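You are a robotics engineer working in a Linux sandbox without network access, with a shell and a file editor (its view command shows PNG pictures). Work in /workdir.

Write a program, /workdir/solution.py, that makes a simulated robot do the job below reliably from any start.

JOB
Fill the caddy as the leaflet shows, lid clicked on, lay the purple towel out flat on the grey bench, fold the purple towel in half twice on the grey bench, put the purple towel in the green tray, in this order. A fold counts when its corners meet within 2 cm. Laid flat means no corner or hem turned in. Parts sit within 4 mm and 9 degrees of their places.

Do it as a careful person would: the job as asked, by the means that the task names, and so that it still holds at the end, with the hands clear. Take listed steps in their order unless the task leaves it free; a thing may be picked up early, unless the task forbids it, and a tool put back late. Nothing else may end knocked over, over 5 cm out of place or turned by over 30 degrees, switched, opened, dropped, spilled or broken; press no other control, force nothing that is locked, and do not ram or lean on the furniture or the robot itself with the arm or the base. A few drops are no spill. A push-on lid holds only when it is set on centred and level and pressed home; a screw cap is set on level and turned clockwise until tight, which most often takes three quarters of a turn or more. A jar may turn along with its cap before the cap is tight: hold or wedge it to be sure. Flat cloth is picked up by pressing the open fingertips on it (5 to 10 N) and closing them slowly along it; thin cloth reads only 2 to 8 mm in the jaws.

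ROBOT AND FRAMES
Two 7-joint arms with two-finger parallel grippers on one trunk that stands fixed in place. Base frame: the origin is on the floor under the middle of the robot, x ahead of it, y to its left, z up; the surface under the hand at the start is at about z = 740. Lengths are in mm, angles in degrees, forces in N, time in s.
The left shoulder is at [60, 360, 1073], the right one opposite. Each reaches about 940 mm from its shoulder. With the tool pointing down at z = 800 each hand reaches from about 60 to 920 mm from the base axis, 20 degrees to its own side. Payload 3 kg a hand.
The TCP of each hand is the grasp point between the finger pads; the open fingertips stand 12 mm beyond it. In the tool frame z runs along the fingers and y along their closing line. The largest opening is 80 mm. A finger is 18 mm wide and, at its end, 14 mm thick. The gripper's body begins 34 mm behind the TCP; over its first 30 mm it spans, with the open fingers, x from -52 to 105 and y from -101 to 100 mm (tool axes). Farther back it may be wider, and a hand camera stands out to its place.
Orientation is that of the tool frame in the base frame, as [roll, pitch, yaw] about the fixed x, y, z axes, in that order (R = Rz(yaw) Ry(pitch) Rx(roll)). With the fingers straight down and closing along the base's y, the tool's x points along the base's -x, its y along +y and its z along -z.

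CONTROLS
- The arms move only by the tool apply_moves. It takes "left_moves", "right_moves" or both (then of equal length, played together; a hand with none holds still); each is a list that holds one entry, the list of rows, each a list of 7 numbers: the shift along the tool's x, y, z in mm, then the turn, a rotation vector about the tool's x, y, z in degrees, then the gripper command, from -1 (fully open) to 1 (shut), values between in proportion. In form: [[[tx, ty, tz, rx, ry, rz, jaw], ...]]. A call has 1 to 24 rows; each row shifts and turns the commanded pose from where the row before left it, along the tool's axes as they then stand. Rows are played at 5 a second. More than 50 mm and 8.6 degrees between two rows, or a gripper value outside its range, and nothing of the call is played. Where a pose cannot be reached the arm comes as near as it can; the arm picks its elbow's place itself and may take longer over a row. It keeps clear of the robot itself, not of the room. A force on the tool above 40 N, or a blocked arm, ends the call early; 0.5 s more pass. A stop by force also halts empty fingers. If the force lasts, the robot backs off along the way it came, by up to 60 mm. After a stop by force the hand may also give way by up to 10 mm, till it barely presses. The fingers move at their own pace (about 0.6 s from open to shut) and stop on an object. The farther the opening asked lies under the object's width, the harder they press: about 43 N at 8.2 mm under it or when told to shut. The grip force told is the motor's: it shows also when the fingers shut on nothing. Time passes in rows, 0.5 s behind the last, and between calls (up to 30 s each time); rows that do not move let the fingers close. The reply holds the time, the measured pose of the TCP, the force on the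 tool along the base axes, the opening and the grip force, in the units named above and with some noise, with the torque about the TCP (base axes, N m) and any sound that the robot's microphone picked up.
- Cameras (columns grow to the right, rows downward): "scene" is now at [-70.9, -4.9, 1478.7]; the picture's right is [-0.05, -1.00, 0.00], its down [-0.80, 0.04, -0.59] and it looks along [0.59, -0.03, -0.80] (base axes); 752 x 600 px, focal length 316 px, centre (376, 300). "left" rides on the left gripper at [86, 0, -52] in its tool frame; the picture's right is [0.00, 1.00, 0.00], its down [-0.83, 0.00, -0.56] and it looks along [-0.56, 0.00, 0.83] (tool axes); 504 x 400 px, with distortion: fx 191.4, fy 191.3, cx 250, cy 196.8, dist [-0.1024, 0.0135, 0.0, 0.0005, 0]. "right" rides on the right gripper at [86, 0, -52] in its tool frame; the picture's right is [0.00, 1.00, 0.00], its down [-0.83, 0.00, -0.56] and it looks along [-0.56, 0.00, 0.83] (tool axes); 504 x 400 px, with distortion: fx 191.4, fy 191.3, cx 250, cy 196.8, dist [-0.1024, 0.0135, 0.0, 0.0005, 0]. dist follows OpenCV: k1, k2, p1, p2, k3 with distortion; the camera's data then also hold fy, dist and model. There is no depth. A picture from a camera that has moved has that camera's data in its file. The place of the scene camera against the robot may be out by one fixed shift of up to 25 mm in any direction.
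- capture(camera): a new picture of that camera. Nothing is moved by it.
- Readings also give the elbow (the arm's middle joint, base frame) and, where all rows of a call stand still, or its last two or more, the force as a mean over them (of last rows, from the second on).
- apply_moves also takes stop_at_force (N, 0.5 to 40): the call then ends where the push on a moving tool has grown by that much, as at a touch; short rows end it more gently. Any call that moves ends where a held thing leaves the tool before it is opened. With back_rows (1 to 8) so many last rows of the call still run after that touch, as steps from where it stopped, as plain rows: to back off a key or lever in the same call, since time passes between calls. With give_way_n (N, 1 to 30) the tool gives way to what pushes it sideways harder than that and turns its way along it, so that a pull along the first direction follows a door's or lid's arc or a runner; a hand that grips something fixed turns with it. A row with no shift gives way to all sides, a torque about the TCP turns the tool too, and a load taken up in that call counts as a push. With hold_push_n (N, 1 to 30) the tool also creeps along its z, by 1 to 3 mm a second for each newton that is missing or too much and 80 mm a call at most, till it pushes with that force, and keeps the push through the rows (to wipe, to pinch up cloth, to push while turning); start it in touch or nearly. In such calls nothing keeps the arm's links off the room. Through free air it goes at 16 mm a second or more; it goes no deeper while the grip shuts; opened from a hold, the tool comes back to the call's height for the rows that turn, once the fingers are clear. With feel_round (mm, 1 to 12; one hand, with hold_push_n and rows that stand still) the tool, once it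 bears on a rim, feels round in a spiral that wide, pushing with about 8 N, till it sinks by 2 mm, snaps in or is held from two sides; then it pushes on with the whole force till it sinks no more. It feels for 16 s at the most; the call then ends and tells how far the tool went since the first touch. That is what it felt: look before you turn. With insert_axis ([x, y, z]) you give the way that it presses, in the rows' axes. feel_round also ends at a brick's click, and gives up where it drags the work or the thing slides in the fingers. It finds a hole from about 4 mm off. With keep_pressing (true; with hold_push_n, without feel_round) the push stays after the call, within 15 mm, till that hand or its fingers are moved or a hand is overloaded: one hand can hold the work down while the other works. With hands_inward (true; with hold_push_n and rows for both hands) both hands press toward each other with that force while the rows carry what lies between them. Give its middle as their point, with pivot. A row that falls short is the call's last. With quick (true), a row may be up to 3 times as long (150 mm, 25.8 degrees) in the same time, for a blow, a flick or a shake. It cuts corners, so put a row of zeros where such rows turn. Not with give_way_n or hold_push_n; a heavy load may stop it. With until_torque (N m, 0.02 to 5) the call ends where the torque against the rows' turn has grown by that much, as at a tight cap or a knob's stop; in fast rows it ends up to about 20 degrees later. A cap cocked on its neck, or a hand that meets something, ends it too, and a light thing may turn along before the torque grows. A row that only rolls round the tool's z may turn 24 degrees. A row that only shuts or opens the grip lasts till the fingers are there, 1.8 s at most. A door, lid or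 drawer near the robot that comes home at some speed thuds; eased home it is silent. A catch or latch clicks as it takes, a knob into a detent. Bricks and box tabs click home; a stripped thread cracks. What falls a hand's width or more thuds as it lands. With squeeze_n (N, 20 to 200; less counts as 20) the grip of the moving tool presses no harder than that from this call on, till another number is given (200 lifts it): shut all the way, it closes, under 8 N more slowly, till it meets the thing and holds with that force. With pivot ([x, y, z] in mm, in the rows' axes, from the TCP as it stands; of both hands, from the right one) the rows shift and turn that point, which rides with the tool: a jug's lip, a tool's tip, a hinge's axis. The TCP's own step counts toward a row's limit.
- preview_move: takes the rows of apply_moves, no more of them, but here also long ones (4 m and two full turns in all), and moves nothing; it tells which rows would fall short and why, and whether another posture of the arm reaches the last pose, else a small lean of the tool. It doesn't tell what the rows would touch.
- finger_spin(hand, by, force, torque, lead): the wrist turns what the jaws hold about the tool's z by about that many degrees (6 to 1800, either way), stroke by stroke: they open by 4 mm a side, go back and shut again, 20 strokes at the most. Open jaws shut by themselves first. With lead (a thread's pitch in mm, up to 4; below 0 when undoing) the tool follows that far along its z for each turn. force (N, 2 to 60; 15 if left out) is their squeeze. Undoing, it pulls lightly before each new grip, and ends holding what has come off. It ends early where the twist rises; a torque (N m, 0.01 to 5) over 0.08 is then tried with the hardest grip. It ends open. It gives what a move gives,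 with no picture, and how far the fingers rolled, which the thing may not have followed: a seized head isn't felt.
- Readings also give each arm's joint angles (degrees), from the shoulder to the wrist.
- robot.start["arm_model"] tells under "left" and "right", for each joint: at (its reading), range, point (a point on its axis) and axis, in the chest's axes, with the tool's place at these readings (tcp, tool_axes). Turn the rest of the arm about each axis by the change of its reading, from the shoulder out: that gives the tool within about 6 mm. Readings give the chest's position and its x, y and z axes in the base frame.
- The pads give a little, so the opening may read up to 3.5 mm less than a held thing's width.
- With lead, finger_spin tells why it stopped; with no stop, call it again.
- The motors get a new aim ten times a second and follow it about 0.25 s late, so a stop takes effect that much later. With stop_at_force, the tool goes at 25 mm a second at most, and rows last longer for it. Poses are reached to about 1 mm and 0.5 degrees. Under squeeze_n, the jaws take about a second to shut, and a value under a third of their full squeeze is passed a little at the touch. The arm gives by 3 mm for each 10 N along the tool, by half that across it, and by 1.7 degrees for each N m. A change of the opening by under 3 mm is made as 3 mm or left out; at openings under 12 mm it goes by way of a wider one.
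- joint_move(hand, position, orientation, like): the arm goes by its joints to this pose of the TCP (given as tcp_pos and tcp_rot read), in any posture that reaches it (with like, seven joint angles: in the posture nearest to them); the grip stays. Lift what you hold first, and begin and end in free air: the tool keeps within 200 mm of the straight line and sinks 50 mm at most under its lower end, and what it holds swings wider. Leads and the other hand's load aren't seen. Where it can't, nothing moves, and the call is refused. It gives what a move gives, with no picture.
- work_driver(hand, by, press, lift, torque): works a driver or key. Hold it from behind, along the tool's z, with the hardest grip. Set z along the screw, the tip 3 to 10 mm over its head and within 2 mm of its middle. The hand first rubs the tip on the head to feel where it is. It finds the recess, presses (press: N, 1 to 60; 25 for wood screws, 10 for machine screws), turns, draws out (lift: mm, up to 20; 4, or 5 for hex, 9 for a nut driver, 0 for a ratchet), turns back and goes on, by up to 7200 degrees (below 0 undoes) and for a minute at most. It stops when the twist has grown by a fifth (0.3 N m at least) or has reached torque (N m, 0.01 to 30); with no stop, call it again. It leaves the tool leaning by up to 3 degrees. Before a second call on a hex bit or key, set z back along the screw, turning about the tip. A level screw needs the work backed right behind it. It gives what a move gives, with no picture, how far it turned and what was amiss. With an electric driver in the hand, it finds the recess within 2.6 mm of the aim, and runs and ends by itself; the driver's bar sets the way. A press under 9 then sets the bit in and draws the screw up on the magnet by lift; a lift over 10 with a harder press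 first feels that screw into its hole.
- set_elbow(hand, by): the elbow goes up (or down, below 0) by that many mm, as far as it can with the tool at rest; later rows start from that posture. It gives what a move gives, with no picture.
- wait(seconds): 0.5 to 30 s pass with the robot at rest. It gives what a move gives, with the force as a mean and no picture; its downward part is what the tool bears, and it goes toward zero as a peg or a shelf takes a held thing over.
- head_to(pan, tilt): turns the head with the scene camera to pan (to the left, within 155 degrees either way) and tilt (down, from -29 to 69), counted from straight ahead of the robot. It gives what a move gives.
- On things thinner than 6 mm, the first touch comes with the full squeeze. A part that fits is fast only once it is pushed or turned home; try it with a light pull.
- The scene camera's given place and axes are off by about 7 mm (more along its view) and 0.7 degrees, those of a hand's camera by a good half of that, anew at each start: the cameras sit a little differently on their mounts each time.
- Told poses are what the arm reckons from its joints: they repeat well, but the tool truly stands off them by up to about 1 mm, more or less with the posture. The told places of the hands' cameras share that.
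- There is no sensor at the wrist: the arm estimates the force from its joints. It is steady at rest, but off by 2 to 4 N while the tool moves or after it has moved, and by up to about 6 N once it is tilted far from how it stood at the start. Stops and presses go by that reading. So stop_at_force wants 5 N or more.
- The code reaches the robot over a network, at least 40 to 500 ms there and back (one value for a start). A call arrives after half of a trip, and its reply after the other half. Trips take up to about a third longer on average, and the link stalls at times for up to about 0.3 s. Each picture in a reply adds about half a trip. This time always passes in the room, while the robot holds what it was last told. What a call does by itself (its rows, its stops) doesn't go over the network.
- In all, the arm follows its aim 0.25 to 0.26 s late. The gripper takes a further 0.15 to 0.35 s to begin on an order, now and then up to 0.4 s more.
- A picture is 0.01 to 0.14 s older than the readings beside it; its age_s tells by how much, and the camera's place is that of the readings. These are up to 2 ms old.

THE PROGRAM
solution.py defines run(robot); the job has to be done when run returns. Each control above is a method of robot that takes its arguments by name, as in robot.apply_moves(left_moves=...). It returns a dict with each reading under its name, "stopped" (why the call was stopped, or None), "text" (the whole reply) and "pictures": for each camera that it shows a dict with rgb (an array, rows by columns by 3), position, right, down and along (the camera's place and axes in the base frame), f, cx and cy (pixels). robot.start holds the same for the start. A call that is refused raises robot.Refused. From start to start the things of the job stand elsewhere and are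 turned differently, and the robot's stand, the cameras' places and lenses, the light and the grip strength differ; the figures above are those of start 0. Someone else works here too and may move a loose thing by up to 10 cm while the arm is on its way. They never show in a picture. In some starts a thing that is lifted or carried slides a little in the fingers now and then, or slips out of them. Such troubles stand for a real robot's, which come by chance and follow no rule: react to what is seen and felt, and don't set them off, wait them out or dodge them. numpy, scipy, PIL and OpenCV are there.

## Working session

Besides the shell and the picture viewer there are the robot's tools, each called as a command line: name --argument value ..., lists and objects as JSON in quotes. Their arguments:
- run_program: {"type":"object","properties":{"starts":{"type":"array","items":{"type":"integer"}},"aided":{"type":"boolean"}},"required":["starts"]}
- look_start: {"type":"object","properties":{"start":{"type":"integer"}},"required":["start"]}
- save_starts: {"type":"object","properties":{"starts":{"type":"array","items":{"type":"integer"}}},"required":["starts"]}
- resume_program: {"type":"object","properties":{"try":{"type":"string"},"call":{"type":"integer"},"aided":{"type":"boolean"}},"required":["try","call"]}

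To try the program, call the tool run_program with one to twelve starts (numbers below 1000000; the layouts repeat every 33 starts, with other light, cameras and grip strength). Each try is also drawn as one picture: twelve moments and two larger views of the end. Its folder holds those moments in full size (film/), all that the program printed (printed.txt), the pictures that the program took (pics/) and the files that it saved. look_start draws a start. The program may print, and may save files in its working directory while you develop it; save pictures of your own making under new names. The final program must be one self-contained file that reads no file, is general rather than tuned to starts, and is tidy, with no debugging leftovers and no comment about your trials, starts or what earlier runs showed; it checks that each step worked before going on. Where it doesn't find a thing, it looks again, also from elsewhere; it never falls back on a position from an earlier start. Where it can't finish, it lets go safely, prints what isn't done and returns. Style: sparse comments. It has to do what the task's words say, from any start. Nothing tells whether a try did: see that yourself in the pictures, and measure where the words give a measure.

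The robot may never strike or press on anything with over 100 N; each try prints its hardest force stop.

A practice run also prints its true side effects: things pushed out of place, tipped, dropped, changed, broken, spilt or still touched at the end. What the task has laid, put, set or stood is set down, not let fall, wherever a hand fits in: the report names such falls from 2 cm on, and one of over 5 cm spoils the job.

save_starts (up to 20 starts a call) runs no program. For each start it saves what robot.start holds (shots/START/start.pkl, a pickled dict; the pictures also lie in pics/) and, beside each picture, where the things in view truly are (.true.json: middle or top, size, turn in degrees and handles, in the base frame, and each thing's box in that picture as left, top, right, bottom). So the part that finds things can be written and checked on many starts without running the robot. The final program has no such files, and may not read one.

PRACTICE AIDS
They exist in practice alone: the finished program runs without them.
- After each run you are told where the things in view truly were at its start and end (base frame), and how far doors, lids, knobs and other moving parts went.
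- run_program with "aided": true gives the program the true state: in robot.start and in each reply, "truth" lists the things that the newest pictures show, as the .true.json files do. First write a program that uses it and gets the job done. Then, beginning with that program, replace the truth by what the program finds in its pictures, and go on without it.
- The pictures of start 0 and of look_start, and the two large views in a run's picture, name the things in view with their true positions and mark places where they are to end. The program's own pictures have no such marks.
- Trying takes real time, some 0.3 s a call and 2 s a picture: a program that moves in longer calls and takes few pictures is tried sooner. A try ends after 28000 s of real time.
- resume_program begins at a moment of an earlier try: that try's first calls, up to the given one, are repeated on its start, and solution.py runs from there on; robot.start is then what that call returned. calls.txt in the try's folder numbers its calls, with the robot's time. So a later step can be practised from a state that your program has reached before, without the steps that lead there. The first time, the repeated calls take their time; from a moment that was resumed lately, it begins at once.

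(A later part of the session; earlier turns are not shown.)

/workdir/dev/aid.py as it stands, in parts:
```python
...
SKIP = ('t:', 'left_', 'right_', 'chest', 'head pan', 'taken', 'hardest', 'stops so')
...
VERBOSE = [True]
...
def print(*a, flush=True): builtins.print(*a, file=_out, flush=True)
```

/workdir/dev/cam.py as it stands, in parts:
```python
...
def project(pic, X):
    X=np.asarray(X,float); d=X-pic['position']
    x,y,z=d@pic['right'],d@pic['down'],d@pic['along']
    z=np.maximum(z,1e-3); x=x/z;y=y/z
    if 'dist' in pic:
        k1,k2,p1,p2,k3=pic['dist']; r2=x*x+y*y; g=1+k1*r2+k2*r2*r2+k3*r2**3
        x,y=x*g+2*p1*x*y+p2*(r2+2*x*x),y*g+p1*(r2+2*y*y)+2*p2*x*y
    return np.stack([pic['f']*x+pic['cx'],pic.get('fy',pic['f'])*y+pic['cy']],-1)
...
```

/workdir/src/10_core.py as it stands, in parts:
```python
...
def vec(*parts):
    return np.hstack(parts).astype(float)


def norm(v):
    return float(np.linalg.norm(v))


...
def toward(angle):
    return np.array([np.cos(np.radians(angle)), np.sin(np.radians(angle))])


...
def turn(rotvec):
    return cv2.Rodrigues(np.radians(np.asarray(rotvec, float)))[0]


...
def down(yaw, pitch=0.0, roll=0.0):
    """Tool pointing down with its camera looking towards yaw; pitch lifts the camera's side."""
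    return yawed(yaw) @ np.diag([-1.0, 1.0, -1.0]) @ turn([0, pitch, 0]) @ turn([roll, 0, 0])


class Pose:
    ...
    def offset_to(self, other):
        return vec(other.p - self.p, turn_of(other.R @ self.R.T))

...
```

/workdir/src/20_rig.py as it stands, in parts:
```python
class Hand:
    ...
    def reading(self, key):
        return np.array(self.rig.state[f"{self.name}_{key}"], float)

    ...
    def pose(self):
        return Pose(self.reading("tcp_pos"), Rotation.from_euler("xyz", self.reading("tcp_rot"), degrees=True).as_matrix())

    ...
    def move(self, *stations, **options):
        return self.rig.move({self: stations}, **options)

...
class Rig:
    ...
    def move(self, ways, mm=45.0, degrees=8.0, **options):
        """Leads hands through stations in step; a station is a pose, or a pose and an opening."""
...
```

run_program --starts '[46,79,112,145,178,211,244,277]' --aided true

```text
start 46: the program ran to its end; ended at 69 s after 30 calls; force stops 0; side effects: none; picture: runs/012_start46/film.png
truly, at the start (base frame, mm): hand cream jar middle [453.0, -173.0, 765.0], turned -90.0 degrees; nail oil bottle middle [373.0, -287.0, 781.0], turned 59.0 degrees; sanding block middle [327.0, -433.0, 752.0], turned -169.0 degrees; nail file middle [316.0, -275.0, 805.0], turned -90.0 degrees; cuticle stick middle [317.0, -312.0, 805.0], turned -90.0 degrees; dotting pen middle [318.0, -352.0, 806.0], turned -90.0 degrees; dusting brush middle [400.0, -344.0, 787.0], turned 45.0 degrees; cream jar lid middle [373.0, -170.0, 754.0], turned -9.0 degrees; purple towel middle [444.0, 48.0, 754.0], its own corners [[460.0, 60.0, 743.0], [557.0, -28.0, 746.0], [390.0, -109.0, 743.0], [325.0, 146.0, 743.0]], 48% lying open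; grey bench top [648.0, 52.0, 740.0], turned -90.0 degrees; green tray top [441.0, 337.0, 744.0], turned -73.0 degrees; caddy leaflet middle [769.0, -17.0, 873.0], turned -84.0 degrees; wooden caddy middle [558.0, -253.0, 762.0], turned -90.0 degrees; caddy work board middle [453.0, -253.0, 755.0], turned -90.0 degrees; green tray middle [441.0, 337.0, 749.0], turned -73.0 degrees; pink t-shirt middle [762.0, 486.0, 775.0], its own corners (two of the hem, then the upper outer ends) [[786.0, 426.0, 741.0], [739.0, 476.0, 741.0], [772.0, 593.0, 741.0], [800.0, 510.0, 741.0]], the middle of its top edge [783.0, 502.0, 817.0], 17% lying open
truly, at the end (base frame, mm): hand cream jar middle [453.0, -173.0, 765.0], turned -90.0 degrees; nail oil bottle middle [373.0, -287.0, 781.0], turned 59.0 degrees; sanding block middle [327.0, -433.0, 752.0], turned -169.0 degrees; nail file middle [316.0, -275.0, 805.0], turned -90.0 degrees; cuticle stick middle [317.0, -312.0, 805.0], turned -90.0 degrees; dotting pen middle [318.0, -352.0, 806.0], turned -90.0 degrees; dusting brush middle [400.0, -344.0, 787.0], turned 45.0 degrees; cream jar lid middle [373.0, -170.0, 754.0], turned -9.0 degrees; purple towel middle [399.0, 89.0, 755.0], its own corners [[452.0, 37.0, 742.0], [473.0, 2.0, 757.0], [453.0, 3.0, 759.0], [445.0, 30.0, 743.0]], 28% lying open; grey bench top [648.0, 52.0, 740.0], turned -90.0 degrees; green tray top [441.0, 337.0, 744.0], turned -73.0 degrees; caddy work board middle [453.0, -253.0, 755.0], turned -90.0 degrees; wooden caddy middle [558.0, -253.0, 762.0], turned -90.0 degrees; green tray middle [441.0, 337.0, 749.0], turned -73.0 degrees; caddy leaflet middle [769.0, -17.0, 873.0], turned -84.0 degrees; impeller middle [521.0, 207.0, 551.0], turned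 -90.0 degrees

start 79: the program ran to its end; ended at 84 s after 30 calls; force stops 0; side effects: none; picture: runs/012_start79/film.png
truly, at the start (base frame, mm): hand cream jar middle [453.0, -173.0, 765.0], turned -90.0 degrees; nail oil bottle middle [373.0, -287.0, 781.0], turned 59.0 degrees; sanding block middle [326.0, -434.0, 752.0], turned -169.0 degrees; nail file middle [316.0, -275.0, 805.0], turned -90.0 degrees; cuticle stick middle [316.0, -312.0, 805.0], turned -90.0 degrees; dotting pen middle [318.0, -352.0, 806.0], turned -90.0 degrees; dusting brush middle [400.0, -344.0, 787.0], turned 45.0 degrees; cream jar lid middle [373.0, -170.0, 754.0], turned -10.0 degrees; purple towel middle [444.0, 48.0, 754.0], its own corners [[460.0, 60.0, 743.0], [557.0, -28.0, 746.0], [390.0, -109.0, 743.0], [326.0, 146.0, 743.0]], 48% lying open; grey bench top [648.0, 52.0, 740.0], turned -90.0 degrees; green tray top [441.0, 337.0, 744.0], turned -73.0 degrees; caddy leaflet middle [769.0, -17.0, 873.0], turned -84.0 degrees; wooden caddy middle [558.0, -253.0, 762.0], turned -90.0 degrees; green tray middle [441.0, 337.0, 749.0], turned -73.0 degrees; caddy work board middle [453.0, -253.0, 755.0], turned -90.0 degrees; pink t-shirt middle [762.0, 485.0, 775.0], its own corners (two of the hem, then the upper outer ends) [[786.0, 425.0, 741.0], [739.0, 476.0, 741.0], [772.0, 593.0, 741.0], [801.0, 510.0, 741.0]], the middle of its top edge [784.0, 501.0, 817.0], 17% lying open
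truly, at the end (base frame, mm): hand cream jar middle [453.0, -173.0, 765.0], turned -90.0 degrees; nail oil bottle middle [373.0, -287.0, 781.0], turned 59.0 degrees; sanding block middle [326.0, -434.0, 752.0], turned -169.0 degrees; nail file middle [316.0, -275.0, 805.0], turned -90.0 degrees; cuticle stick middle [316.0, -312.0, 805.0], turned -90.0 degrees; dotting pen middle [318.0, -352.0, 806.0], turned -90.0 degrees; dusting brush middle [400.0, -344.0, 787.0], turned 45.0 degrees; cream jar lid middle [373.0, -170.0, 754.0], turned -10.0 degrees; purple towel middle [393.0, 63.0, 755.0], its own corners [[372.0, 52.0, 743.0], [442.0, -14.0, 746.0], [425.0, -33.0, 743.0], [377.0, 41.0, 742.0]], 27% lying open; grey bench top [648.0, 52.0, 740.0], turned -90.0 degrees; green tray top [441.0, 337.0, 744.0], turned -73.0 degrees; caddy work board middle [453.0, -253.0, 755.0], turned -90.0 degrees; wooden caddy middle [558.0, -253.0, 762.0], turned -90.0 degrees; green tray middle [441.0, 337.0, 749.0], turned -73.0 degrees; caddy leaflet middle [769.0, -17.0, 873.0], turned -84.0 degrees; laundry bin middle [805.0, -369.0, 770.0], turned -88.0 degrees

start 112: the program crashed; ended at 1 s after 2 calls; force stops 0; side effects: none; picture: runs/012_start112/film.png
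truly, at the start (base frame, mm): hand cream jar middle [453.0, -173.0, 765.0], turned -90.0 degrees; nail oil bottle middle [373.0, -287.0, 781.0], turned 59.0 degrees; sanding block middle [326.0, -434.0, 752.0], turned -169.0 degrees; nail file middle [316.0, -275.0, 805.0], turned -90.0 degrees; cuticle stick middle [316.0, -312.0, 805.0], turned -90.0 degrees; dotting pen middle [318.0, -352.0, 806.0], turned -90.0 degrees; dusting brush middle [400.0, -344.0, 787.0], turned 45.0 degrees; cream jar lid middle [373.0, -170.0, 754.0], turned -10.0 degrees; purple towel middle [444.0, 48.0, 754.0], its own corners [[460.0, 60.0, 743.0], [557.0, -28.0, 746.0], [390.0, -109.0, 743.0], [326.0, 146.0, 743.0]], 48% lying open; grey bench top [648.0, 52.0, 740.0], turned -90.0 degrees; green tray top [441.0, 337.0, 744.0], turned -73.0 degrees; wooden caddy middle [558.0, -253.0, 762.0], turned -90.0 degrees; caddy work board middle [453.0, -253.0, 755.0], turned -90.0 degrees; green tray middle [441.0, 337.0, 749.0], turned -73.0 degrees; caddy leaflet middle [769.0, -17.0, 873.0], turned -84.0 degrees; laundry bin middle [805.0, -369.0, 770.0], turned -88.0 degrees
truly, at the end (base frame, mm): hand cream jar middle [453.0, -173.0, 765.0], turned -90.0 degrees; nail oil bottle middle [373.0, -287.0, 781.0], turned 59.0 degrees; sanding block middle [326.0, -434.0, 752.0], turned -169.0 degrees; nail file middle [316.0, -275.0, 805.0], turned -90.0 degrees; cuticle stick middle [316.0, -312.0, 805.0], turned -90.0 degrees; dotting pen middle [318.0, -352.0, 806.0], turned -90.0 degrees; dusting brush middle [400.0, -344.0, 787.0], turned 45.0 degrees; cream jar lid middle [373.0, -170.0, 754.0], turned -10.0 degrees; purple towel middle [444.0, 48.0, 754.0], its own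 corners [[460.0, 60.0, 743.0], [557.0, -28.0, 746.0], [390.0, -109.0, 743.0], [326.0, 146.0, 743.0]], 48% lying open; grey bench top [648.0, 52.0, 740.0], turned -90.0 degrees; green tray top [441.0, 337.0, 744.0], turned -73.0 degrees; wooden caddy middle [558.0, -253.0, 762.0], turned -90.0 degrees; caddy work board middle [453.0, -253.0, 755.0], turned -90.0 degrees; green tray middle [441.0, 337.0, 749.0], turned -73.0 degrees; caddy leaflet middle [769.0, -17.0, 873.0], turned -84.0 degrees; laundry bin middle [805.0, -369.0, 770.0], turned -88.0 degrees
Traceback (most recent call last):
  File "solution.py", line 395, in run
    c = flatten(rig, spread=k % 2 == 1)
  File "solution.py", line 358, in flatten
    to(R, gr.at_height(900)); to(L, gl.at_height(900))
    ~~^^^^^^^^^^^^^^^^^^^^^^
  File "solution.py", line 337, in to
    else: hand.swing(goal, q)
          ~~~~~~~~~~^^^^^^^^^
  File "solution.py", line 238, in swing
    reply = self.rig.call("joint_move", hand=self.name, position=goal.p.tolist(), orientation=rotation.tolist(), like=like.tolist())
  File "solution.py", line 293, in _traced
    r = _call(self, control, **kw)
  File "solution.py", line 251, in call
    reply = getattr(self.robot, control)(**arguments)
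Refused: it found no way there; nothing moved

start 145: the program ran to its end; ended at 74 s after 31 calls; force stops 0; side effects: none; picture: runs/012_start145/film.png
truly, at the start (base frame, mm): hand cream jar middle [453.0, -173.0, 765.0], turned -90.0 degrees; nail oil bottle middle [373.0, -287.0, 781.0], turned 59.0 degrees; sanding block middle [327.0, -433.0, 752.0], turned -169.0 degrees; nail file middle [316.0, -275.0, 805.0], turned -90.0 degrees; cuticle stick middle [317.0, -312.0, 805.0], turned -90.0 degrees; dotting pen middle [318.0, -352.0, 806.0], turned -90.0 degrees; dusting brush middle [400.0, -344.0, 787.0], turned 45.0 degrees; cream jar lid middle [373.0, -170.0, 754.0], turned -9.0 degrees; purple towel middle [444.0, 48.0, 754.0], its own corners [[460.0, 60.0, 743.0], [557.0, -28.0, 746.0], [390.0, -109.0, 743.0], [325.0, 146.0, 743.0]], 48% lying open; grey bench top [648.0, 52.0, 740.0], turned -90.0 degrees; green tray top [441.0, 337.0, 744.0], turned -73.0 degrees; caddy leaflet middle [769.0, -17.0, 873.0], turned -84.0 degrees; wooden caddy middle [558.0, -253.0, 762.0], turned -90.0 degrees; caddy work board middle [453.0, -253.0, 755.0], turned -90.0 degrees; green tray middle [441.0, 337.0, 749.0], turned -73.0 degrees; laundry bin middle [805.0, -369.0, 770.0], turned -88.0 degrees
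truly, at the end (base frame, mm): hand cream jar middle [453.0, -173.0, 765.0], turned -90.0 degrees; nail oil bottle middle [373.0, -287.0, 781.0], turned 59.0 degrees; sanding block middle [327.0, -433.0, 752.0], turned -169.0 degrees; nail file middle [316.0, -275.0, 805.0], turned -90.0 degrees; cuticle stick middle [317.0, -312.0, 805.0], turned -90.0 degrees; dotting pen middle [318.0, -352.0, 806.0], turned -90.0 degrees; dusting brush middle [400.0, -344.0, 787.0], turned 45.0 degrees; cream jar lid middle [373.0, -170.0, 754.0], turned -9.0 degrees; purple towel middle [420.0, 85.0, 756.0], its own corners [[468.0, 58.0, 743.0], [500.0, 16.0, 762.0], [491.0, 14.0, 754.0], [481.0, 38.0, 743.0]], 26% lying open; grey bench top [648.0, 52.0, 740.0], turned -90.0 degrees; green tray top [441.0, 337.0, 744.0], turned -73.0 degrees; caddy work board middle [453.0, -253.0, 755.0], turned -90.0 degrees; wooden caddy middle [558.0, -253.0, 762.0], turned -90.0 degrees; green tray middle [441.0, 337.0, 749.0], turned -73.0 degrees; caddy leaflet middle [769.0, -17.0, 873.0], turned -84.0 degrees; laundry bin middle [805.0, -369.0, 770.0], turned -88.0 degrees

start 178: the program ran to its end; ended at 74 s after 31 calls; force stops 0; side effects: none; picture: runs/012_start178/film.png
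truly, at the start (base frame, mm): hand cream jar middle [453.0, -173.0, 765.0], turned -90.0 degrees; nail oil bottle middle [373.0, -287.0, 781.0], turned 59.0 degrees; sanding block middle [327.0, -433.0, 752.0], turned -169.0 degrees; nail file middle [316.0, -275.0, 805.0], turned -90.0 degrees; cuticle stick middle [317.0, -312.0, 805.0], turned -90.0 degrees; dotting pen middle [318.0, -352.0, 806.0], turned -90.0 degrees; dusting brush middle [400.0, -344.0, 787.0], turned 45.0 degrees; cream jar lid middle [373.0, -170.0, 754.0], turned -9.0 degrees; purple towel middle [444.0, 48.0, 754.0], its own corners [[460.0, 60.0, 743.0], [557.0, -28.0, 746.0], [390.0, -109.0, 743.0], [325.0, 146.0, 743.0]], 48% lying open; grey bench top [648.0, 52.0, 740.0], turned -90.0 degrees; green tray top [441.0, 337.0, 744.0], turned -73.0 degrees; wooden caddy middle [558.0, -253.0, 762.0], turned -90.0 degrees; caddy leaflet middle [769.0, -17.0, 873.0], turned -84.0 degrees; caddy work board middle [453.0, -253.0, 755.0], turned -90.0 degrees; laundry bin middle [805.0, -369.0, 770.0], turned -88.0 degrees; green tray middle [441.0, 337.0, 749.0], turned -73.0 degrees
truly, at the end (base frame, mm): hand cream jar middle [453.0, -173.0, 765.0], turned -90.0 degrees; nail oil bottle middle [373.0, -287.0, 781.0], turned 59.0 degrees; sanding block middle [327.0, -433.0, 752.0], turned -169.0 degrees; nail file middle [316.0, -275.0, 805.0], turned -90.0 degrees; cuticle stick middle [317.0, -312.0, 805.0], turned -90.0 degrees; dotting pen middle [318.0, -352.0, 806.0], turned -90.0 degrees; dusting brush middle [400.0, -344.0, 787.0], turned 45.0 degrees; cream jar lid middle [373.0, -170.0, 754.0], turned -9.0 degrees; purple towel middle [406.0, 70.0, 754.0], its own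 corners [[469.0, 11.0, 743.0], [472.0, -11.0, 745.0], [460.0, -19.0, 749.0], [471.0, -2.0, 743.0]], 27% lying open; grey bench top [648.0, 52.0, 740.0], turned -90.0 degrees; green tray top [441.0, 337.0, 744.0], turned -73.0 degrees; caddy work board middle [453.0, -253.0, 755.0], turned -90.0 degrees; wooden caddy middle [558.0, -253.0, 762.0], turned -90.0 degrees; green tray middle [441.0, 337.0, 749.0], turned -73.0 degrees; caddy leaflet middle [769.0, -17.0, 873.0], turned -84.0 degrees; laundry bin middle [805.0, -369.0, 770.0], turned -88.0 degrees

start 211: the program ran to its end; ended at 79 s after 30 calls; force stops 0; side effects: none; picture: runs/012_start211/film.png
truly, at the start (base frame, mm): hand cream jar middle [453.0, -173.0, 765.0], turned -90.0 degrees; nail oil bottle middle [373.0, -287.0, 781.0], turned 59.0 degrees; sanding block middle [327.0, -433.0, 752.0], turned -169.0 degrees; nail file middle [316.0, -275.0, 805.0], turned -90.0 degrees; cuticle stick middle [317.0, -312.0, 805.0], turned -90.0 degrees; dotting pen middle [318.0, -352.0, 806.0], turned -90.0 degrees; dusting brush middle [400.0, -344.0, 787.0], turned 45.0 degrees; cream jar lid middle [373.0, -170.0, 754.0], turned -9.0 degrees; purple towel middle [444.0, 48.0, 754.0], its own corners [[460.0, 60.0, 743.0], [557.0, -28.0, 746.0], [390.0, -109.0, 743.0], [325.0, 146.0, 743.0]], 48% lying open; grey bench top [648.0, 52.0, 740.0], turned -90.0 degrees; green tray top [441.0, 337.0, 744.0], turned -73.0 degrees; wooden caddy middle [558.0, -253.0, 762.0], turned -90.0 degrees; caddy work board middle [453.0, -253.0, 755.0], turned -90.0 degrees; caddy leaflet middle [769.0, -17.0, 873.0], turned -84.0 degrees; green tray middle [441.0, 337.0, 749.0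], turned -73.0 degrees; laundry bin middle [805.0, -369.0, 770.0], turned -88.0 degrees
truly, at the end (base frame, mm): hand cream jar middle [453.0, -173.0, 765.0], turned -90.0 degrees; nail oil bottle middle [373.0, -287.0, 781.0], turned 59.0 degrees; sanding block middle [327.0, -433.0, 752.0], turned -169.0 degrees; nail file middle [316.0, -275.0, 805.0], turned -90.0 degrees; cuticle stick middle [317.0, -312.0, 805.0], turned -90.0 degrees; dotting pen middle [318.0, -352.0, 806.0], turned -90.0 degrees; dusting brush middle [400.0, -344.0, 787.0], turned 45.0 degrees; cream jar lid middle [373.0, -170.0, 754.0], turned -9.0 degrees; purple towel middle [415.0, 121.0, 753.0], its own corners [[497.0, 174.0, 748.0], [493.0, 206.0, 744.0], [484.0, 185.0, 758.0], [490.0, 173.0, 743.0]], 29% lying open; grey bench top [648.0, 52.0, 740.0], turned -90.0 degrees; green tray top [441.0, 337.0, 744.0], turned -73.0 degrees; caddy work board middle [453.0, -253.0, 755.0], turned -90.0 degrees; wooden caddy middle [558.0, -253.0, 762.0], turned -90.0 degrees; green tray middle [441.0, 337.0, 749.0], turned -73.0 degrees; caddy leaflet middle [769.0, -17.0, 873.0], turned -84.0 degrees; laundry bin middle [805.0, -369.0, 770.0], turned -88.0 degrees

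start 244: the program ran to its end; ended at 65 s after 30 calls; force stops 0; side effects: none; picture: runs/012_start244/film.png
truly, at the start (base frame, mm): hand cream jar middle [453.0, -173.0, 765.0], turned -90.0 degrees; nail oil bottle middle [373.0, -287.0, 781.0], turned 59.0 degrees; sanding block middle [327.0, -433.0, 752.0], turned -169.0 degrees; nail file middle [316.0, -275.0, 805.0], turned -90.0 degrees; cuticle stick middle [317.0, -312.0, 805.0], turned -90.0 degrees; dotting pen middle [318.0, -352.0, 806.0], turned -90.0 degrees; dusting brush middle [400.0, -344.0, 787.0], turned 45.0 degrees; cream jar lid middle [373.0, -170.0, 754.0], turned -9.0 degrees; purple towel middle [444.0, 48.0, 754.0], its own corners [[460.0, 60.0, 743.0], [557.0, -28.0, 746.0], [390.0, -109.0, 743.0], [325.0, 146.0, 743.0]], 48% lying open; grey bench top [648.0, 52.0, 740.0], turned -90.0 degrees; green tray top [441.0, 337.0, 744.0], turned -73.0 degrees; wooden caddy middle [558.0, -253.0, 762.0], turned -90.0 degrees; caddy work board middle [453.0, -253.0, 755.0], turned -90.0 degrees; caddy leaflet middle [769.0, -17.0, 873.0], turned -84.0 degrees; laundry bin middle [805.0, -369.0, 770.0], turned -88.0 degrees; green tray middle [441.0, 337.0, 749.0], turned -73.0 degrees
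truly, at the end (base frame, mm): hand cream jar middle [453.0, -173.0, 765.0], turned -90.0 degrees; nail oil bottle middle [373.0, -287.0, 781.0], turned 59.0 degrees; sanding block middle [327.0, -433.0, 752.0], turned -169.0 degrees; nail file middle [316.0, -275.0, 805.0], turned -90.0 degrees; cuticle stick middle [317.0, -312.0, 805.0], turned -90.0 degrees; dotting pen middle [318.0, -352.0, 806.0], turned -90.0 degrees; dusting brush middle [400.0, -344.0, 787.0], turned 45.0 degrees; cream jar lid middle [373.0, -170.0, 754.0], turned -9.0 degrees; purple towel middle [404.0, 132.0, 756.0], its own corners [[506.0, 133.0, 743.0], [513.0, 119.0, 752.0], [485.0, 153.0, 755.0], [423.0, 169.0, 743.0]], 25% lying open; grey bench top [648.0, 52.0, 740.0], turned -90.0 degrees; green tray top [441.0, 337.0, 744.0], turned -73.0 degrees; caddy work board middle [453.0, -253.0, 755.0], turned -90.0 degrees; wooden caddy middle [558.0, -253.0, 762.0], turned -90.0 degrees; green tray middle [441.0, 337.0, 749.0], turned -73.0 degrees; caddy leaflet middle [769.0, -17.0, 873.0], turned -84.0 degrees; laundry bin middle [805.0, -369.0, 770.0], turned -88.0 degrees

start 277: the program ran to its end; ended at 78 s after 30 calls; force stops 0; side effects: none; picture: runs/012_start277/film.png
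truly, at the start (base frame, mm): hand cream jar middle [453.0, -173.0, 765.0], turned -90.0 degrees; nail oil bottle middle [373.0, -287.0, 781.0], turned 59.0 degrees; sanding block middle [327.0, -433.0, 752.0], turned -169.0 degrees; nail file middle [316.0, -275.0, 805.0], turned -90.0 degrees; cuticle stick middle [317.0, -312.0, 805.0], turned -90.0 degrees; dotting pen middle [318.0, -352.0, 806.0], turned -90.0 degrees; dusting brush middle [400.0, -344.0, 787.0], turned 45.0 degrees; cream jar lid middle [373.0, -170.0, 754.0], turned -9.0 degrees; purple towel middle [444.0, 48.0, 754.0], its own corners [[460.0, 60.0, 743.0], [557.0, -28.0, 746.0], [390.0, -109.0, 743.0], [325.0, 146.0, 743.0]], 48% lying open; grey bench top [648.0, 52.0, 740.0], turned -90.0 degrees; green tray top [441.0, 337.0, 744.0], turned -73.0 degrees; wooden caddy middle [558.0, -253.0, 762.0], turned -90.0 degrees; caddy leaflet middle [769.0, -17.0, 873.0], turned -84.0 degrees; caddy work board middle [453.0, -253.0, 755.0], turned -90.0 degrees; laundry bin middle [805.0, -369.0, 770.0], turned -88.0 degrees; green tray middle [441.0, 337.0, 749.0], turned -73.0 degrees
truly, at the end (base frame, mm): hand cream jar middle [453.0, -142.0, 765.0], turned -91.0 degrees; nail oil bottle middle [373.0, -287.0, 781.0], turned 59.0 degrees; sanding block middle [327.0, -433.0, 752.0], turned -169.0 degrees; nail file middle [316.0, -275.0, 805.0], turned -90.0 degrees; cuticle stick middle [317.0, -312.0, 805.0], turned -90.0 degrees; dotting pen middle [318.0, -352.0, 806.0], turned -90.0 degrees; dusting brush middle [400.0, -344.0, 787.0], turned 45.0 degrees; cream jar lid middle [373.0, -170.0, 754.0], turned -9.0 degrees; purple towel middle [421.0, 117.0, 756.0], its own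 corners [[499.0, 179.0, 749.0], [485.0, 214.0, 748.0], [476.0, 188.0, 763.0], [485.0, 179.0, 743.0]], 26% lying open; grey bench top [648.0, 52.0, 740.0], turned -90.0 degrees; green tray top [441.0, 337.0, 744.0], turned -73.0 degrees; caddy work board middle [453.0, -253.0, 755.0], turned -90.0 degrees; wooden caddy middle [558.0, -253.0, 762.0], turned -90.0 degrees; green tray middle [441.0, 337.0, 749.0], turned -73.0 degrees; caddy leaflet middle [769.0, -17.0, 873.0], turned -84.0 degrees; laundry bin middle [805.0, -369.0, 770.0], turned -88.0 degrees
```

```bash
cd /workdir; for d in $(ls -d runs/012_* | sort -t t -k3 -n); do echo $d; grep -E "^(VAR|TOWEL|RESULT)|STOP|REFUSED|!" $d/out.txt | grep -v "TOWEL start" | cut -c1-170; done
```

```text
runs/012_start46
VAR {'kind': 'mid', 'd': 35, 'o': 70, 'roll': 0}
TOWEL flat #10 ([[604, 180, 744], [604, -98, 746], [286, -99, 743], [276, 169, 743]], 0.94, 759.0)
TOWEL pinched1 #13 ([[586, 180, 744], [586, -98, 746], [295, -102, 743], [297, 176, 743]], 0.89, 760.0)
TOWEL hang1 #15 ([[534, 180, 763], [539, -93, 762], [518, -97, 761], [522, 179, 763]], 0.08, 930.0)
TOWEL fold1 #20 ([[492, 180, 749], [499, -96, 748], [485, -99, 744], [480, 179, 743]], 0.49, 774.0)
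TOWEL pinched2 #23 ([[475, 174, 750], [481, -91, 748], [467, -91, 744], [463, 171, 743]], 0.42, 779.0)
TOWEL hang2 #25 ([[443, 18, 754], [447, -42, 753], [431, -23, 746], [433, 13, 748]], 0.13, 924.0)
TOWEL down2 #27 ([[452, 37, 742], [471, 0, 756], [451, 2, 758], [445, 30, 743]], 0.25, 795.0)
TOWEL fold2 #30 ([[452, 37, 742], [473, 2, 757], [453, 3, 759], [445, 30, 743]], 0.28, 774.0)
RESULT [[-3, 19], [17, -16], [-3, -15], [-11, 12]]
runs/012_start79
VAR {'kind': 'mid', 'd': 35, 'o': 70, 'roll': 40}
TOWEL flat #10 ([[606, 180, 744], [604, -98, 746], [283, -100, 743], [283, 173, 743]], 0.97, 752.0)
TOWEL pinched1 #13 ([[589, 179, 744], [585, -99, 746], [298, -99, 743], [301, 179, 743]], 0.88, 760.0)
TOWEL hang1 #15 ([[537, 180, 763], [544, -92, 762], [526, -97, 762], [526, 179, 763]], 0.08, 930.0)
TOWEL fold1 #20 ([[498, 178, 750], [497, -98, 749], [483, -101, 745], [488, 176, 743]], 0.5, 773.0)
TOWEL pinched2 #23 ([[481, 170, 750], [480, -95, 749], [467, -96, 745], [472, 167, 743]], 0.43, 775.0)
TOWEL hang2 #25 ([[367, 23, 745], [421, -36, 749], [424, -44, 743], [370, 12, 743]], 0.14, 909.0)
TOWEL down2 #27 ([[373, 53, 743], [440, -14, 747], [424, -33, 743], [377, 41, 742]], 0.25, 787.0)
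TOWEL fold2 #30 ([[372, 52, 743], [442, -14, 746], [425, -33, 743], [377, 41, 742]], 0.27, 784.0)
RESULT [[-31, 41], [38, -26], [20, -45], [-27, 30]]
runs/012_start112
VAR {'kind': 'mid', 'd': 60, 'o': 80, 'roll': 40}
   REFUSED joint_move it found no way there; nothing moved
runs/012_start145
VAR {'kind': 'mid', 'd': 80, 'o': 80, 'roll': 40, 'force': 12}
#5 start apply {'hold_push_n': 7} t=12.5 STOP stopped in row 13 (left hand): the held thing left the tool; the commanded pose is now the measured one | l p[354.8, 132.5, 
   ! stopped in row 13 (left hand): the held thing left the tool; the commanded pose is now the measured one
TOWEL flat #11 ([[605, 178, 744], [604, -100, 746], [285, -99, 743], [283, 174, 743]], 0.98, 752.0)
TOWEL pinched1 #14 ([[588, 177, 744], [587, -100, 746], [298, -99, 743], [304, 178, 743]], 0.88, 760.0)
TOWEL hang1 #16 ([[551, 175, 761], [547, -99, 763], [529, -101, 764], [539, 174, 762]], 0.08, 930.0)
TOWEL fold1 #21 ([[499, 176, 750], [501, -100, 749], [488, -101, 744], [490, 176, 743]], 0.5, 778.0)
TOWEL pinched2 #24 ([[498, 148, 755], [498, -76, 750], [486, -76, 744], [489, 148, 743]], 0.37, 788.0)
TOWEL hang2 #26 ([[461, 17, 770], [499, -43, 795], [491, -36, 785], [469, -14, 772]], 0.14, 917.0)
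TOWEL down2 #28 ([[468, 58, 743], [499, 16, 764], [490, 14, 756], [481, 37, 743]], 0.24, 790.0)
TOWEL fold2 #31 ([[468, 58, 743], [500, 16, 762], [491, 14, 754], [481, 38, 743]], 0.26, 781.0)
RESULT [[-17, 27], [15, -16], [6, -18], [-4, 7]]
runs/012_start178
VAR {'kind': 'mid', 'd': 60, 'o': 55, 'roll': 40, 'force': 12}
TOWEL flat #10 ([[606, 177, 745], [604, -101, 745], [289, -99, 743], [279, 171, 743]], 0.96, 758.0)
#12 flat apply {'hold_push_n': 7} t=37.1 STOP stopped in row 14 (right hand): the held thing left the tool; the commanded pose is now the measured one | l p[443.7, 147.9,
   ! stopped in row 14 (right hand): the held thing left the tool; the commanded pose is now the measured one
TOWEL pinched1 #14 ([[586, 179, 745], [589, -99, 745], [295, -100, 743], [299, 178, 743]], 0.89, 760.0)
TOWEL hang1 #16 ([[533, 176, 762], [539, -96, 763], [522, -99, 762], [522, 177, 762]], 0.1, 929.0)
TOWEL fold1 #21 ([[497, 179, 750], [497, -96, 744], [484, -99, 744], [482, 178, 743]], 0.49, 770.0)
TOWEL pinched2 #24 ([[490, 175, 750], [486, -94, 743], [473, -95, 744], [475, 172, 743]], 0.44, 776.0)
TOWEL hang2 #26 ([[453, -9, 750], [456, -41, 755], [446, -45, 744], [452, -24, 746]], 0.12, 911.0)
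TOWEL down2 #28 ([[469, 11, 743], [471, -11, 745], [459, -19, 749], [470, -1, 743]], 0.25, 786.0)
TOWEL fold2 #31 ([[469, 11, 743], [472, -11, 745], [460, -19, 749], [471, -2, 743]], 0.27, 783.0)
RESULT [[1, 16], [4, -6], [-8, -14], [3, 3]]
runs/012_start211
VAR {'kind': 'end', 'd': 85, 'o': 60, 'out': 8, 'roll': 6}
TOWEL flat #10 ([[604, 179, 744], [604, -99, 745], [283, -98, 743], [281, 174, 743]], 0.96, 751.0)
TOWEL pinched1 #13 ([[587, 179, 744], [586, -99, 746], [297, -98, 743], [301, 178, 743]], 0.88, 760.0)
TOWEL hang1 #15 ([[519, 178, 763], [538, -96, 762], [516, -98, 764], [509, 176, 764]], 0.09, 930.0)
TOWEL fold1 #20 ([[497, 176, 750], [496, -98, 749], [483, -100, 745], [490, 175, 743]], 0.5, 777.0)
TOWEL pinched2 #23 ([[497, 174, 750], [473, -91, 745], [459, -90, 744], [490, 172, 743]], 0.45, 782.0)
TOWEL hang2 #25 ([[497, 174, 750], [477, 17, 828], [467, 17, 827], [490, 172, 743]], 0.27, 872.0)
TOWEL down2 #27 ([[497, 174, 750], [482, 99, 770], [469, 99, 765], [490, 173, 743]], 0.23, 813.0)
TOWEL fold2 #30 ([[497, 174, 748], [493, 206, 744], [484, 185, 758], [490, 173, 743]], 0.29, 771.0)
RESULT [[6, -11], [2, 21], [-7, 1], [-1, -11]]
runs/012_start244
VAR {'kind': 'end', 'd': 85, 'o': 80, 'out': -10, 'roll': 0, 'force': 10}
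TOWEL flat #10 ([[539, 142, 743], [604, -98, 743], [285, -98, 743], [279, 172, 743]], 0.89, 772.0)
TOWEL pinched1 #13 ([[535, 151, 743], [588, -97, 743], [296, -102, 743], [297, 175, 743]], 0.85, 774.0)
TOWEL hang1 #15 ([[499, 148, 743], [566, -117, 774], [519, -84, 763], [473, 174, 799]], 0.13, 930.0)
TOWEL fold1 #20 ([[492, 178, 745], [499, -98, 743], [475, -61, 743], [406, 203, 743]], 0.57, 776.0)
TOWEL pinched2 #23 ([[502, 145, 746], [494, -80, 743], [473, -45, 751], [422, 177, 743]], 0.47, 779.0)
TOWEL hang2 #25 ([[504, 143, 744], [499, 35, 807], [477, 56, 834], [421, 177, 743]], 0.26, 867.0)
TOWEL down2 #27 ([[506, 147, 743], [502, 107, 759], [482, 139, 771], [421, 180, 743]], 0.21, 808.0)
TOWEL fold2 #30 ([[506, 133, 743], [513, 119, 752], [485, 153, 755], [423, 169, 743]], 0.25, 799.0)
RESULT [[25, -9], [32, -23], [3, 10], [-60, 22]]
runs/012_start277
VAR {'kind': 'end', 'd': 110, 'o': 70, 'out': 12, 'roll': 8}
TOWEL flat #10 ([[605, 180, 745], [604, -99, 745], [283, -99, 743], [284, 174, 743]], 0.95, 755.0)
TOWEL pinched1 #13 ([[588, 180, 745], [586, -99, 744], [294, -99, 743], [300, 179, 743]], 0.88, 760.0)
TOWEL hang1 #15 ([[538, 181, 764], [536, -95, 762], [511, -98, 762], [525, 179, 763]], 0.08, 930.0)
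TOWEL fold1 #20 ([[500, 178, 751], [498, -97, 744], [484, -99, 743], [485, 179, 743]], 0.49, 781.0)
TOWEL pinched2 #23 ([[499, 179, 751], [485, -64, 750], [477, -52, 744], [485, 179, 743]], 0.45, 780.0)
TOWEL hang2 #25 ([[499, 179, 751], [486, 33, 839], [476, 45, 832], [485, 179, 743]], 0.3, 861.0)
TOWEL down2 #27 ([[499, 179, 751], [484, 107, 775], [474, 121, 769], [485, 179, 743]], 0.24, 804.0)
TOWEL fold2 #30 ([[499, 179, 749], [485, 214, 748], [476, 188, 763], [485, 179, 743]], 0.26, 791.0)
RESULT [[13, -11], [-1, 24], [-10, -2], [-1, -11]]
```

```bash
cd /workdir; cat > dev/show.py <<'E'
import sys,glob,pickle,cv2,numpy as np,re
pref,tags=sys.argv[1],sys.argv[2].split(',')
sc=float(sys.argv[3]) if len(sys.argv)>3 else .6
rows=[]
for d in sorted(glob.glob('runs/%s*'%pref),key=lambda s:int(s.split('start')[1])):
    try: L=pickle.load(open(d+'/log.pkl','rb'))
    except Exception: continue
    row=[]
    for t in tags:
        e=[x for x in L if x[0]==t]
        if not e: row.append(np.zeros((400,504,3),np.uint8)); continue
        e=e[-1]; im=e[2]['pictures'][e[1]]['rgb'][...,::-1].copy()
        if e[1]=='scene':
            tt=[x for x in e[2].get('truth',[]) if x['name']=='purple towel']
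            if tt:
                b=tt[0]['box']; cx,cy=(b[0]+b[2])//2,(b[1]+b[3])//2
                im=cv2.getRectSubPix(im,(189,150),(cx,cy))
            im=cv2.resize(im,(504,400),interpolation=cv2.INTER_CUBIC)
        cv2.putText(im,d.split('start')[1]+' '+t,(5,390),0,.9,(0,255,255),2); row.append(im)
    if any(r.any() for r in row): rows.append(np.vstack(row))
cv2.imwrite('pics/a.png',cv2.resize(np.hstack(rows),None,fx=sc,fy=sc,interpolation=cv2.INTER_AREA))
E
python3 dev/show.py 012 fold1,hang2,down2,fold2 .52
```

```text
Traceback (most recent call last):
  File "/workdir/dev/show.py", line 16, in <module>
    b=tt[0]['box']; cx,cy=(b[0]+b[2])//2,(b[1]+b[3])//2
      ~~~~~^^^^^^^
KeyError: 'box'
```

View /workdir/pics/a.png

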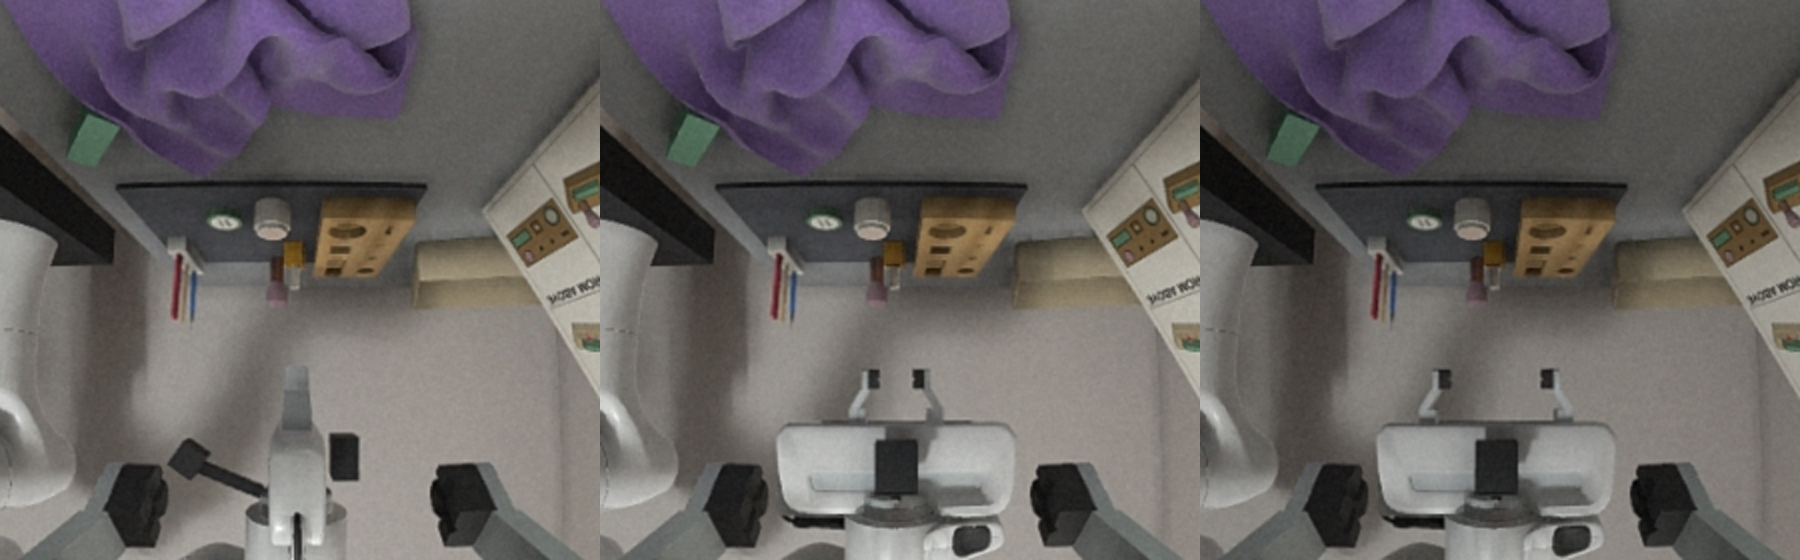

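```bash
cd /workdir; python3 - <<'E'
s=open('dev/show.py').read()
s=s.replace("b=tt[0]['box']; cx,cy=(b[0]+b[2])//2,(b[1]+b[3])//2","cx,cy=map(float,project(e[2]['pictures']['scene'],tt[0]['centre']))").replace("import sys","from cam import project\nimport sys")
open('dev/show.py','w').write(s)
E
rm pics/a.png; python3 dev/show.py 012 fold1,hang2,down2,fold2 .52
```

```text
(no output)
```

View /workdir/pics/a.png

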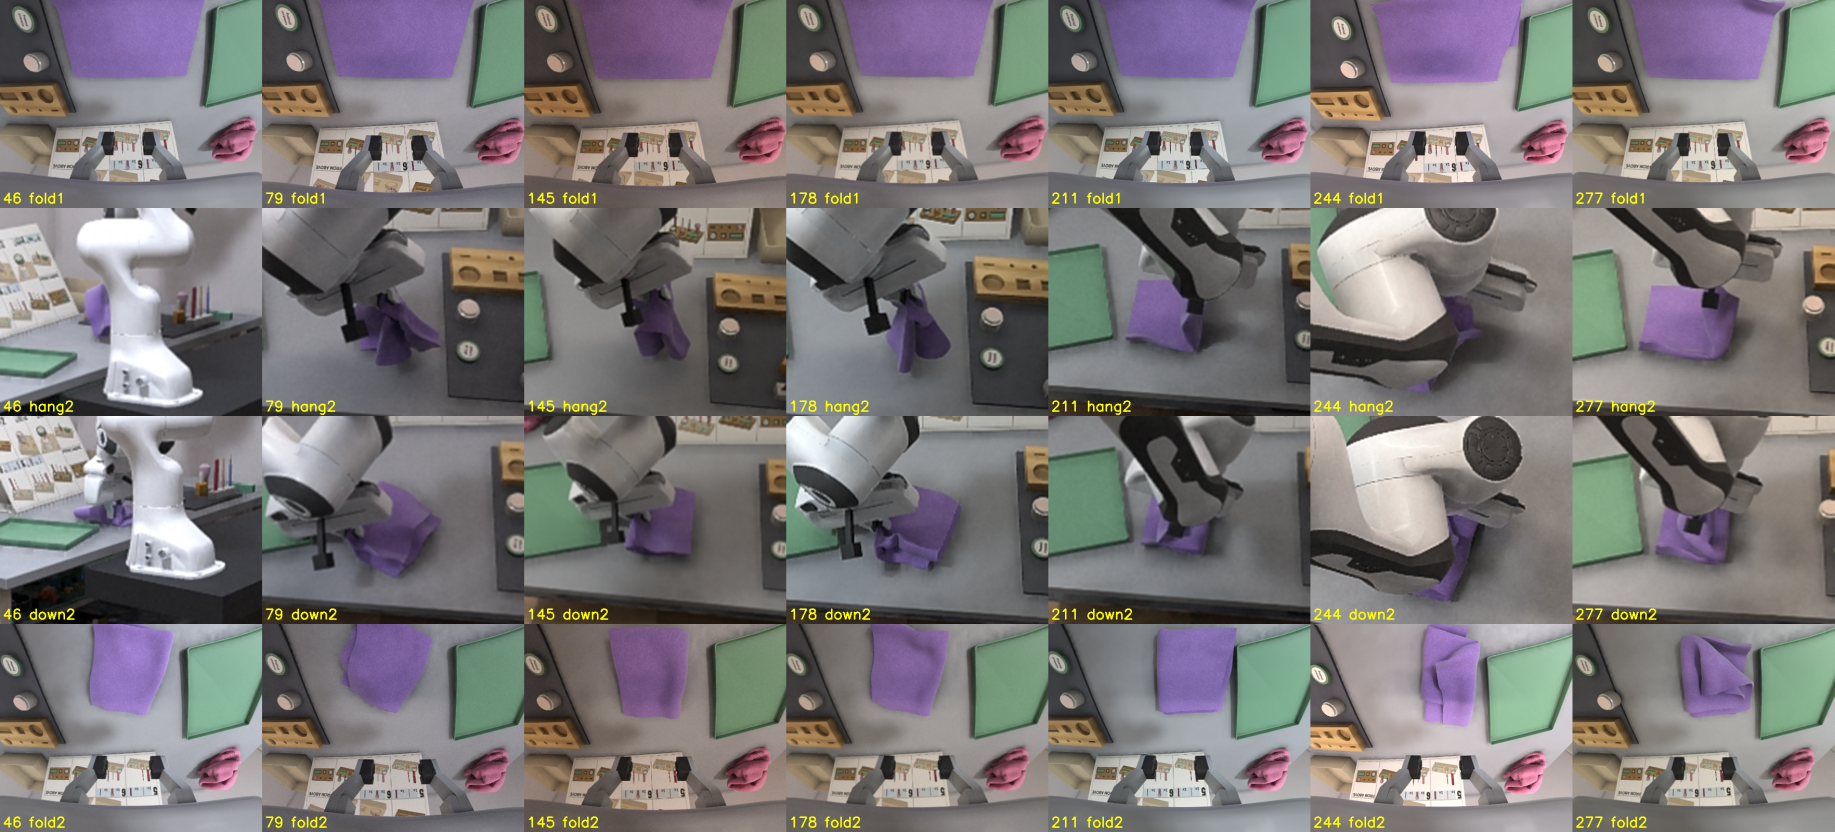

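```bash
cd /workdir && cat > dev/e3.py <<'E'
def run(robot):
    rig = Rig(robot); L, R = rig.left, rig.right
    VERBOSE[0] = False
    def pair(c, a, d, pitch, roll=0):
        v = vec(toward(a), 0); T = turn(v * roll)
        return Pose(c - v * d / 2, T @ down(a, pitch)), Pose(c + v * d / 2, T @ down(a - 180, pitch))
    c = np.array([430., 40, 880])
    for a in (90, 135, 180, 45, 0):
        r, l = pair(c, a, 300, 0)
        rig.move({R: [r], L: [l]})
        for pitch in (0, -12, -22):
            for roll in (0, 30, -30):
                if roll and pitch != -22: continue
                r, l = pair(c, a, 260, pitch, roll); rig.move({R: [r], L: [l]})
                r, l = pair(c, a, 80, pitch, roll); rep = rig.move({R: [r], L: [l]}, mm=20)
                print(a, pitch, roll, 'dist %.0f' % norm(R.pose.p - L.pose.p), np.round(R.pose.offset_to(r)), np.round(L.pose.offset_to(l)), R.reading('elbow'), [x[:150] for x in rep['text'].split('\n') if x.strip() and not x.startswith(SKIP) and 'joints allow' not in x][:1])
                if norm(R.pose.offset_to(r)) + norm(L.pose.offset_to(l)) > 4 and not rep['stopped']: print('   aim kept?')
                r, l = pair(c, a, 260, pitch, 0); rig.move({R: [r], L: [l]})
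                for h, g in ((R, r), (L, l)):
                    if norm(h.pose.offset_to(g)) > 4: h.aim = h.pose; h.move(g)
        if a == 180:
            r, l = pair(c, 90, 300, 0); rig.move({R: [pair(c, 135, 300, 0)[0], r], L: [pair(c, 135, 300, 0)[1], l]})
E
cat src/10_core.py src/20_rig.py dev/aid.py dev/e3.py > solution.py
```

```text
(no output)
```

run_program --starts '[46]'

```text
start 46: the program ran to its end; ended at 139 s after 88 calls; force stops 0; side effects: none; picture: runs/013_start46/film.png
truly, at the start (base frame, mm): hand cream jar middle [453.0, -173.0, 765.0], turned -90.0 degrees; nail oil bottle middle [373.0, -287.0, 781.0], turned 59.0 degrees; sanding block middle [327.0, -433.0, 752.0], turned -169.0 degrees; nail file middle [316.0, -275.0, 805.0], turned -90.0 degrees; cuticle stick middle [317.0, -312.0, 805.0], turned -90.0 degrees; dotting pen middle [318.0, -352.0, 806.0], turned -90.0 degrees; dusting brush middle [400.0, -344.0, 787.0], turned 45.0 degrees; cream jar lid middle [373.0, -170.0, 754.0], turned -9.0 degrees; purple towel middle [444.0, 48.0, 754.0], its own corners [[460.0, 60.0, 743.0], [557.0, -28.0, 746.0], [390.0, -109.0, 743.0], [325.0, 146.0, 743.0]], 48% lying open; grey bench top [648.0, 52.0, 740.0], turned -90.0 degrees; green tray top [441.0, 337.0, 744.0], turned -73.0 degrees; caddy leaflet middle [769.0, -17.0, 873.0], turned -84.0 degrees; wooden caddy middle [558.0, -253.0, 762.0], turned -90.0 degrees; caddy work board middle [453.0, -253.0, 755.0], turned -90.0 degrees; green tray middle [441.0, 337.0, 749.0], turned -73.0 degrees; pink t-shirt middle [762.0, 486.0, 775.0], its own corners (two of the hem, then the upper outer ends) [[786.0, 426.0, 741.0], [739.0, 476.0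, 741.0], [772.0, 593.0, 741.0], [800.0, 510.0, 741.0]], the middle of its top edge [783.0, 502.0, 817.0], 17% lying open
truly, at the end (base frame, mm): hand cream jar middle [453.0, -173.0, 765.0], turned -90.0 degrees; nail oil bottle middle [373.0, -287.0, 781.0], turned 59.0 degrees; sanding block middle [327.0, -433.0, 752.0], turned -169.0 degrees; nail file middle [316.0, -275.0, 805.0], turned -90.0 degrees; cuticle stick middle [317.0, -312.0, 805.0], turned -90.0 degrees; dotting pen middle [318.0, -352.0, 806.0], turned -90.0 degrees; dusting brush middle [400.0, -344.0, 787.0], turned 45.0 degrees; cream jar lid middle [373.0, -170.0, 754.0], turned -9.0 degrees; purple towel middle [444.0, 48.0, 754.0], its own corners [[460.0, 60.0, 743.0], [557.0, -28.0, 746.0], [390.0, -109.0, 743.0], [325.0, 146.0, 743.0]], 48% lying open; grey bench top [648.0, 52.0, 740.0], turned -90.0 degrees; green tray top [441.0, 337.0, 744.0], turned -73.0 degrees; caddy leaflet middle [769.0, -17.0, 873.0], turned -84.0 degrees; wooden caddy middle [558.0, -253.0, 762.0], turned -90.0 degrees; caddy work board middle [453.0, -253.0, 755.0], turned -90.0 degrees; green tray middle [441.0, 337.0, 749.0], turned -73.0 degrees; collector work board middle [631.0, 52.0, 534.0], turned -90.0 degrees
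```

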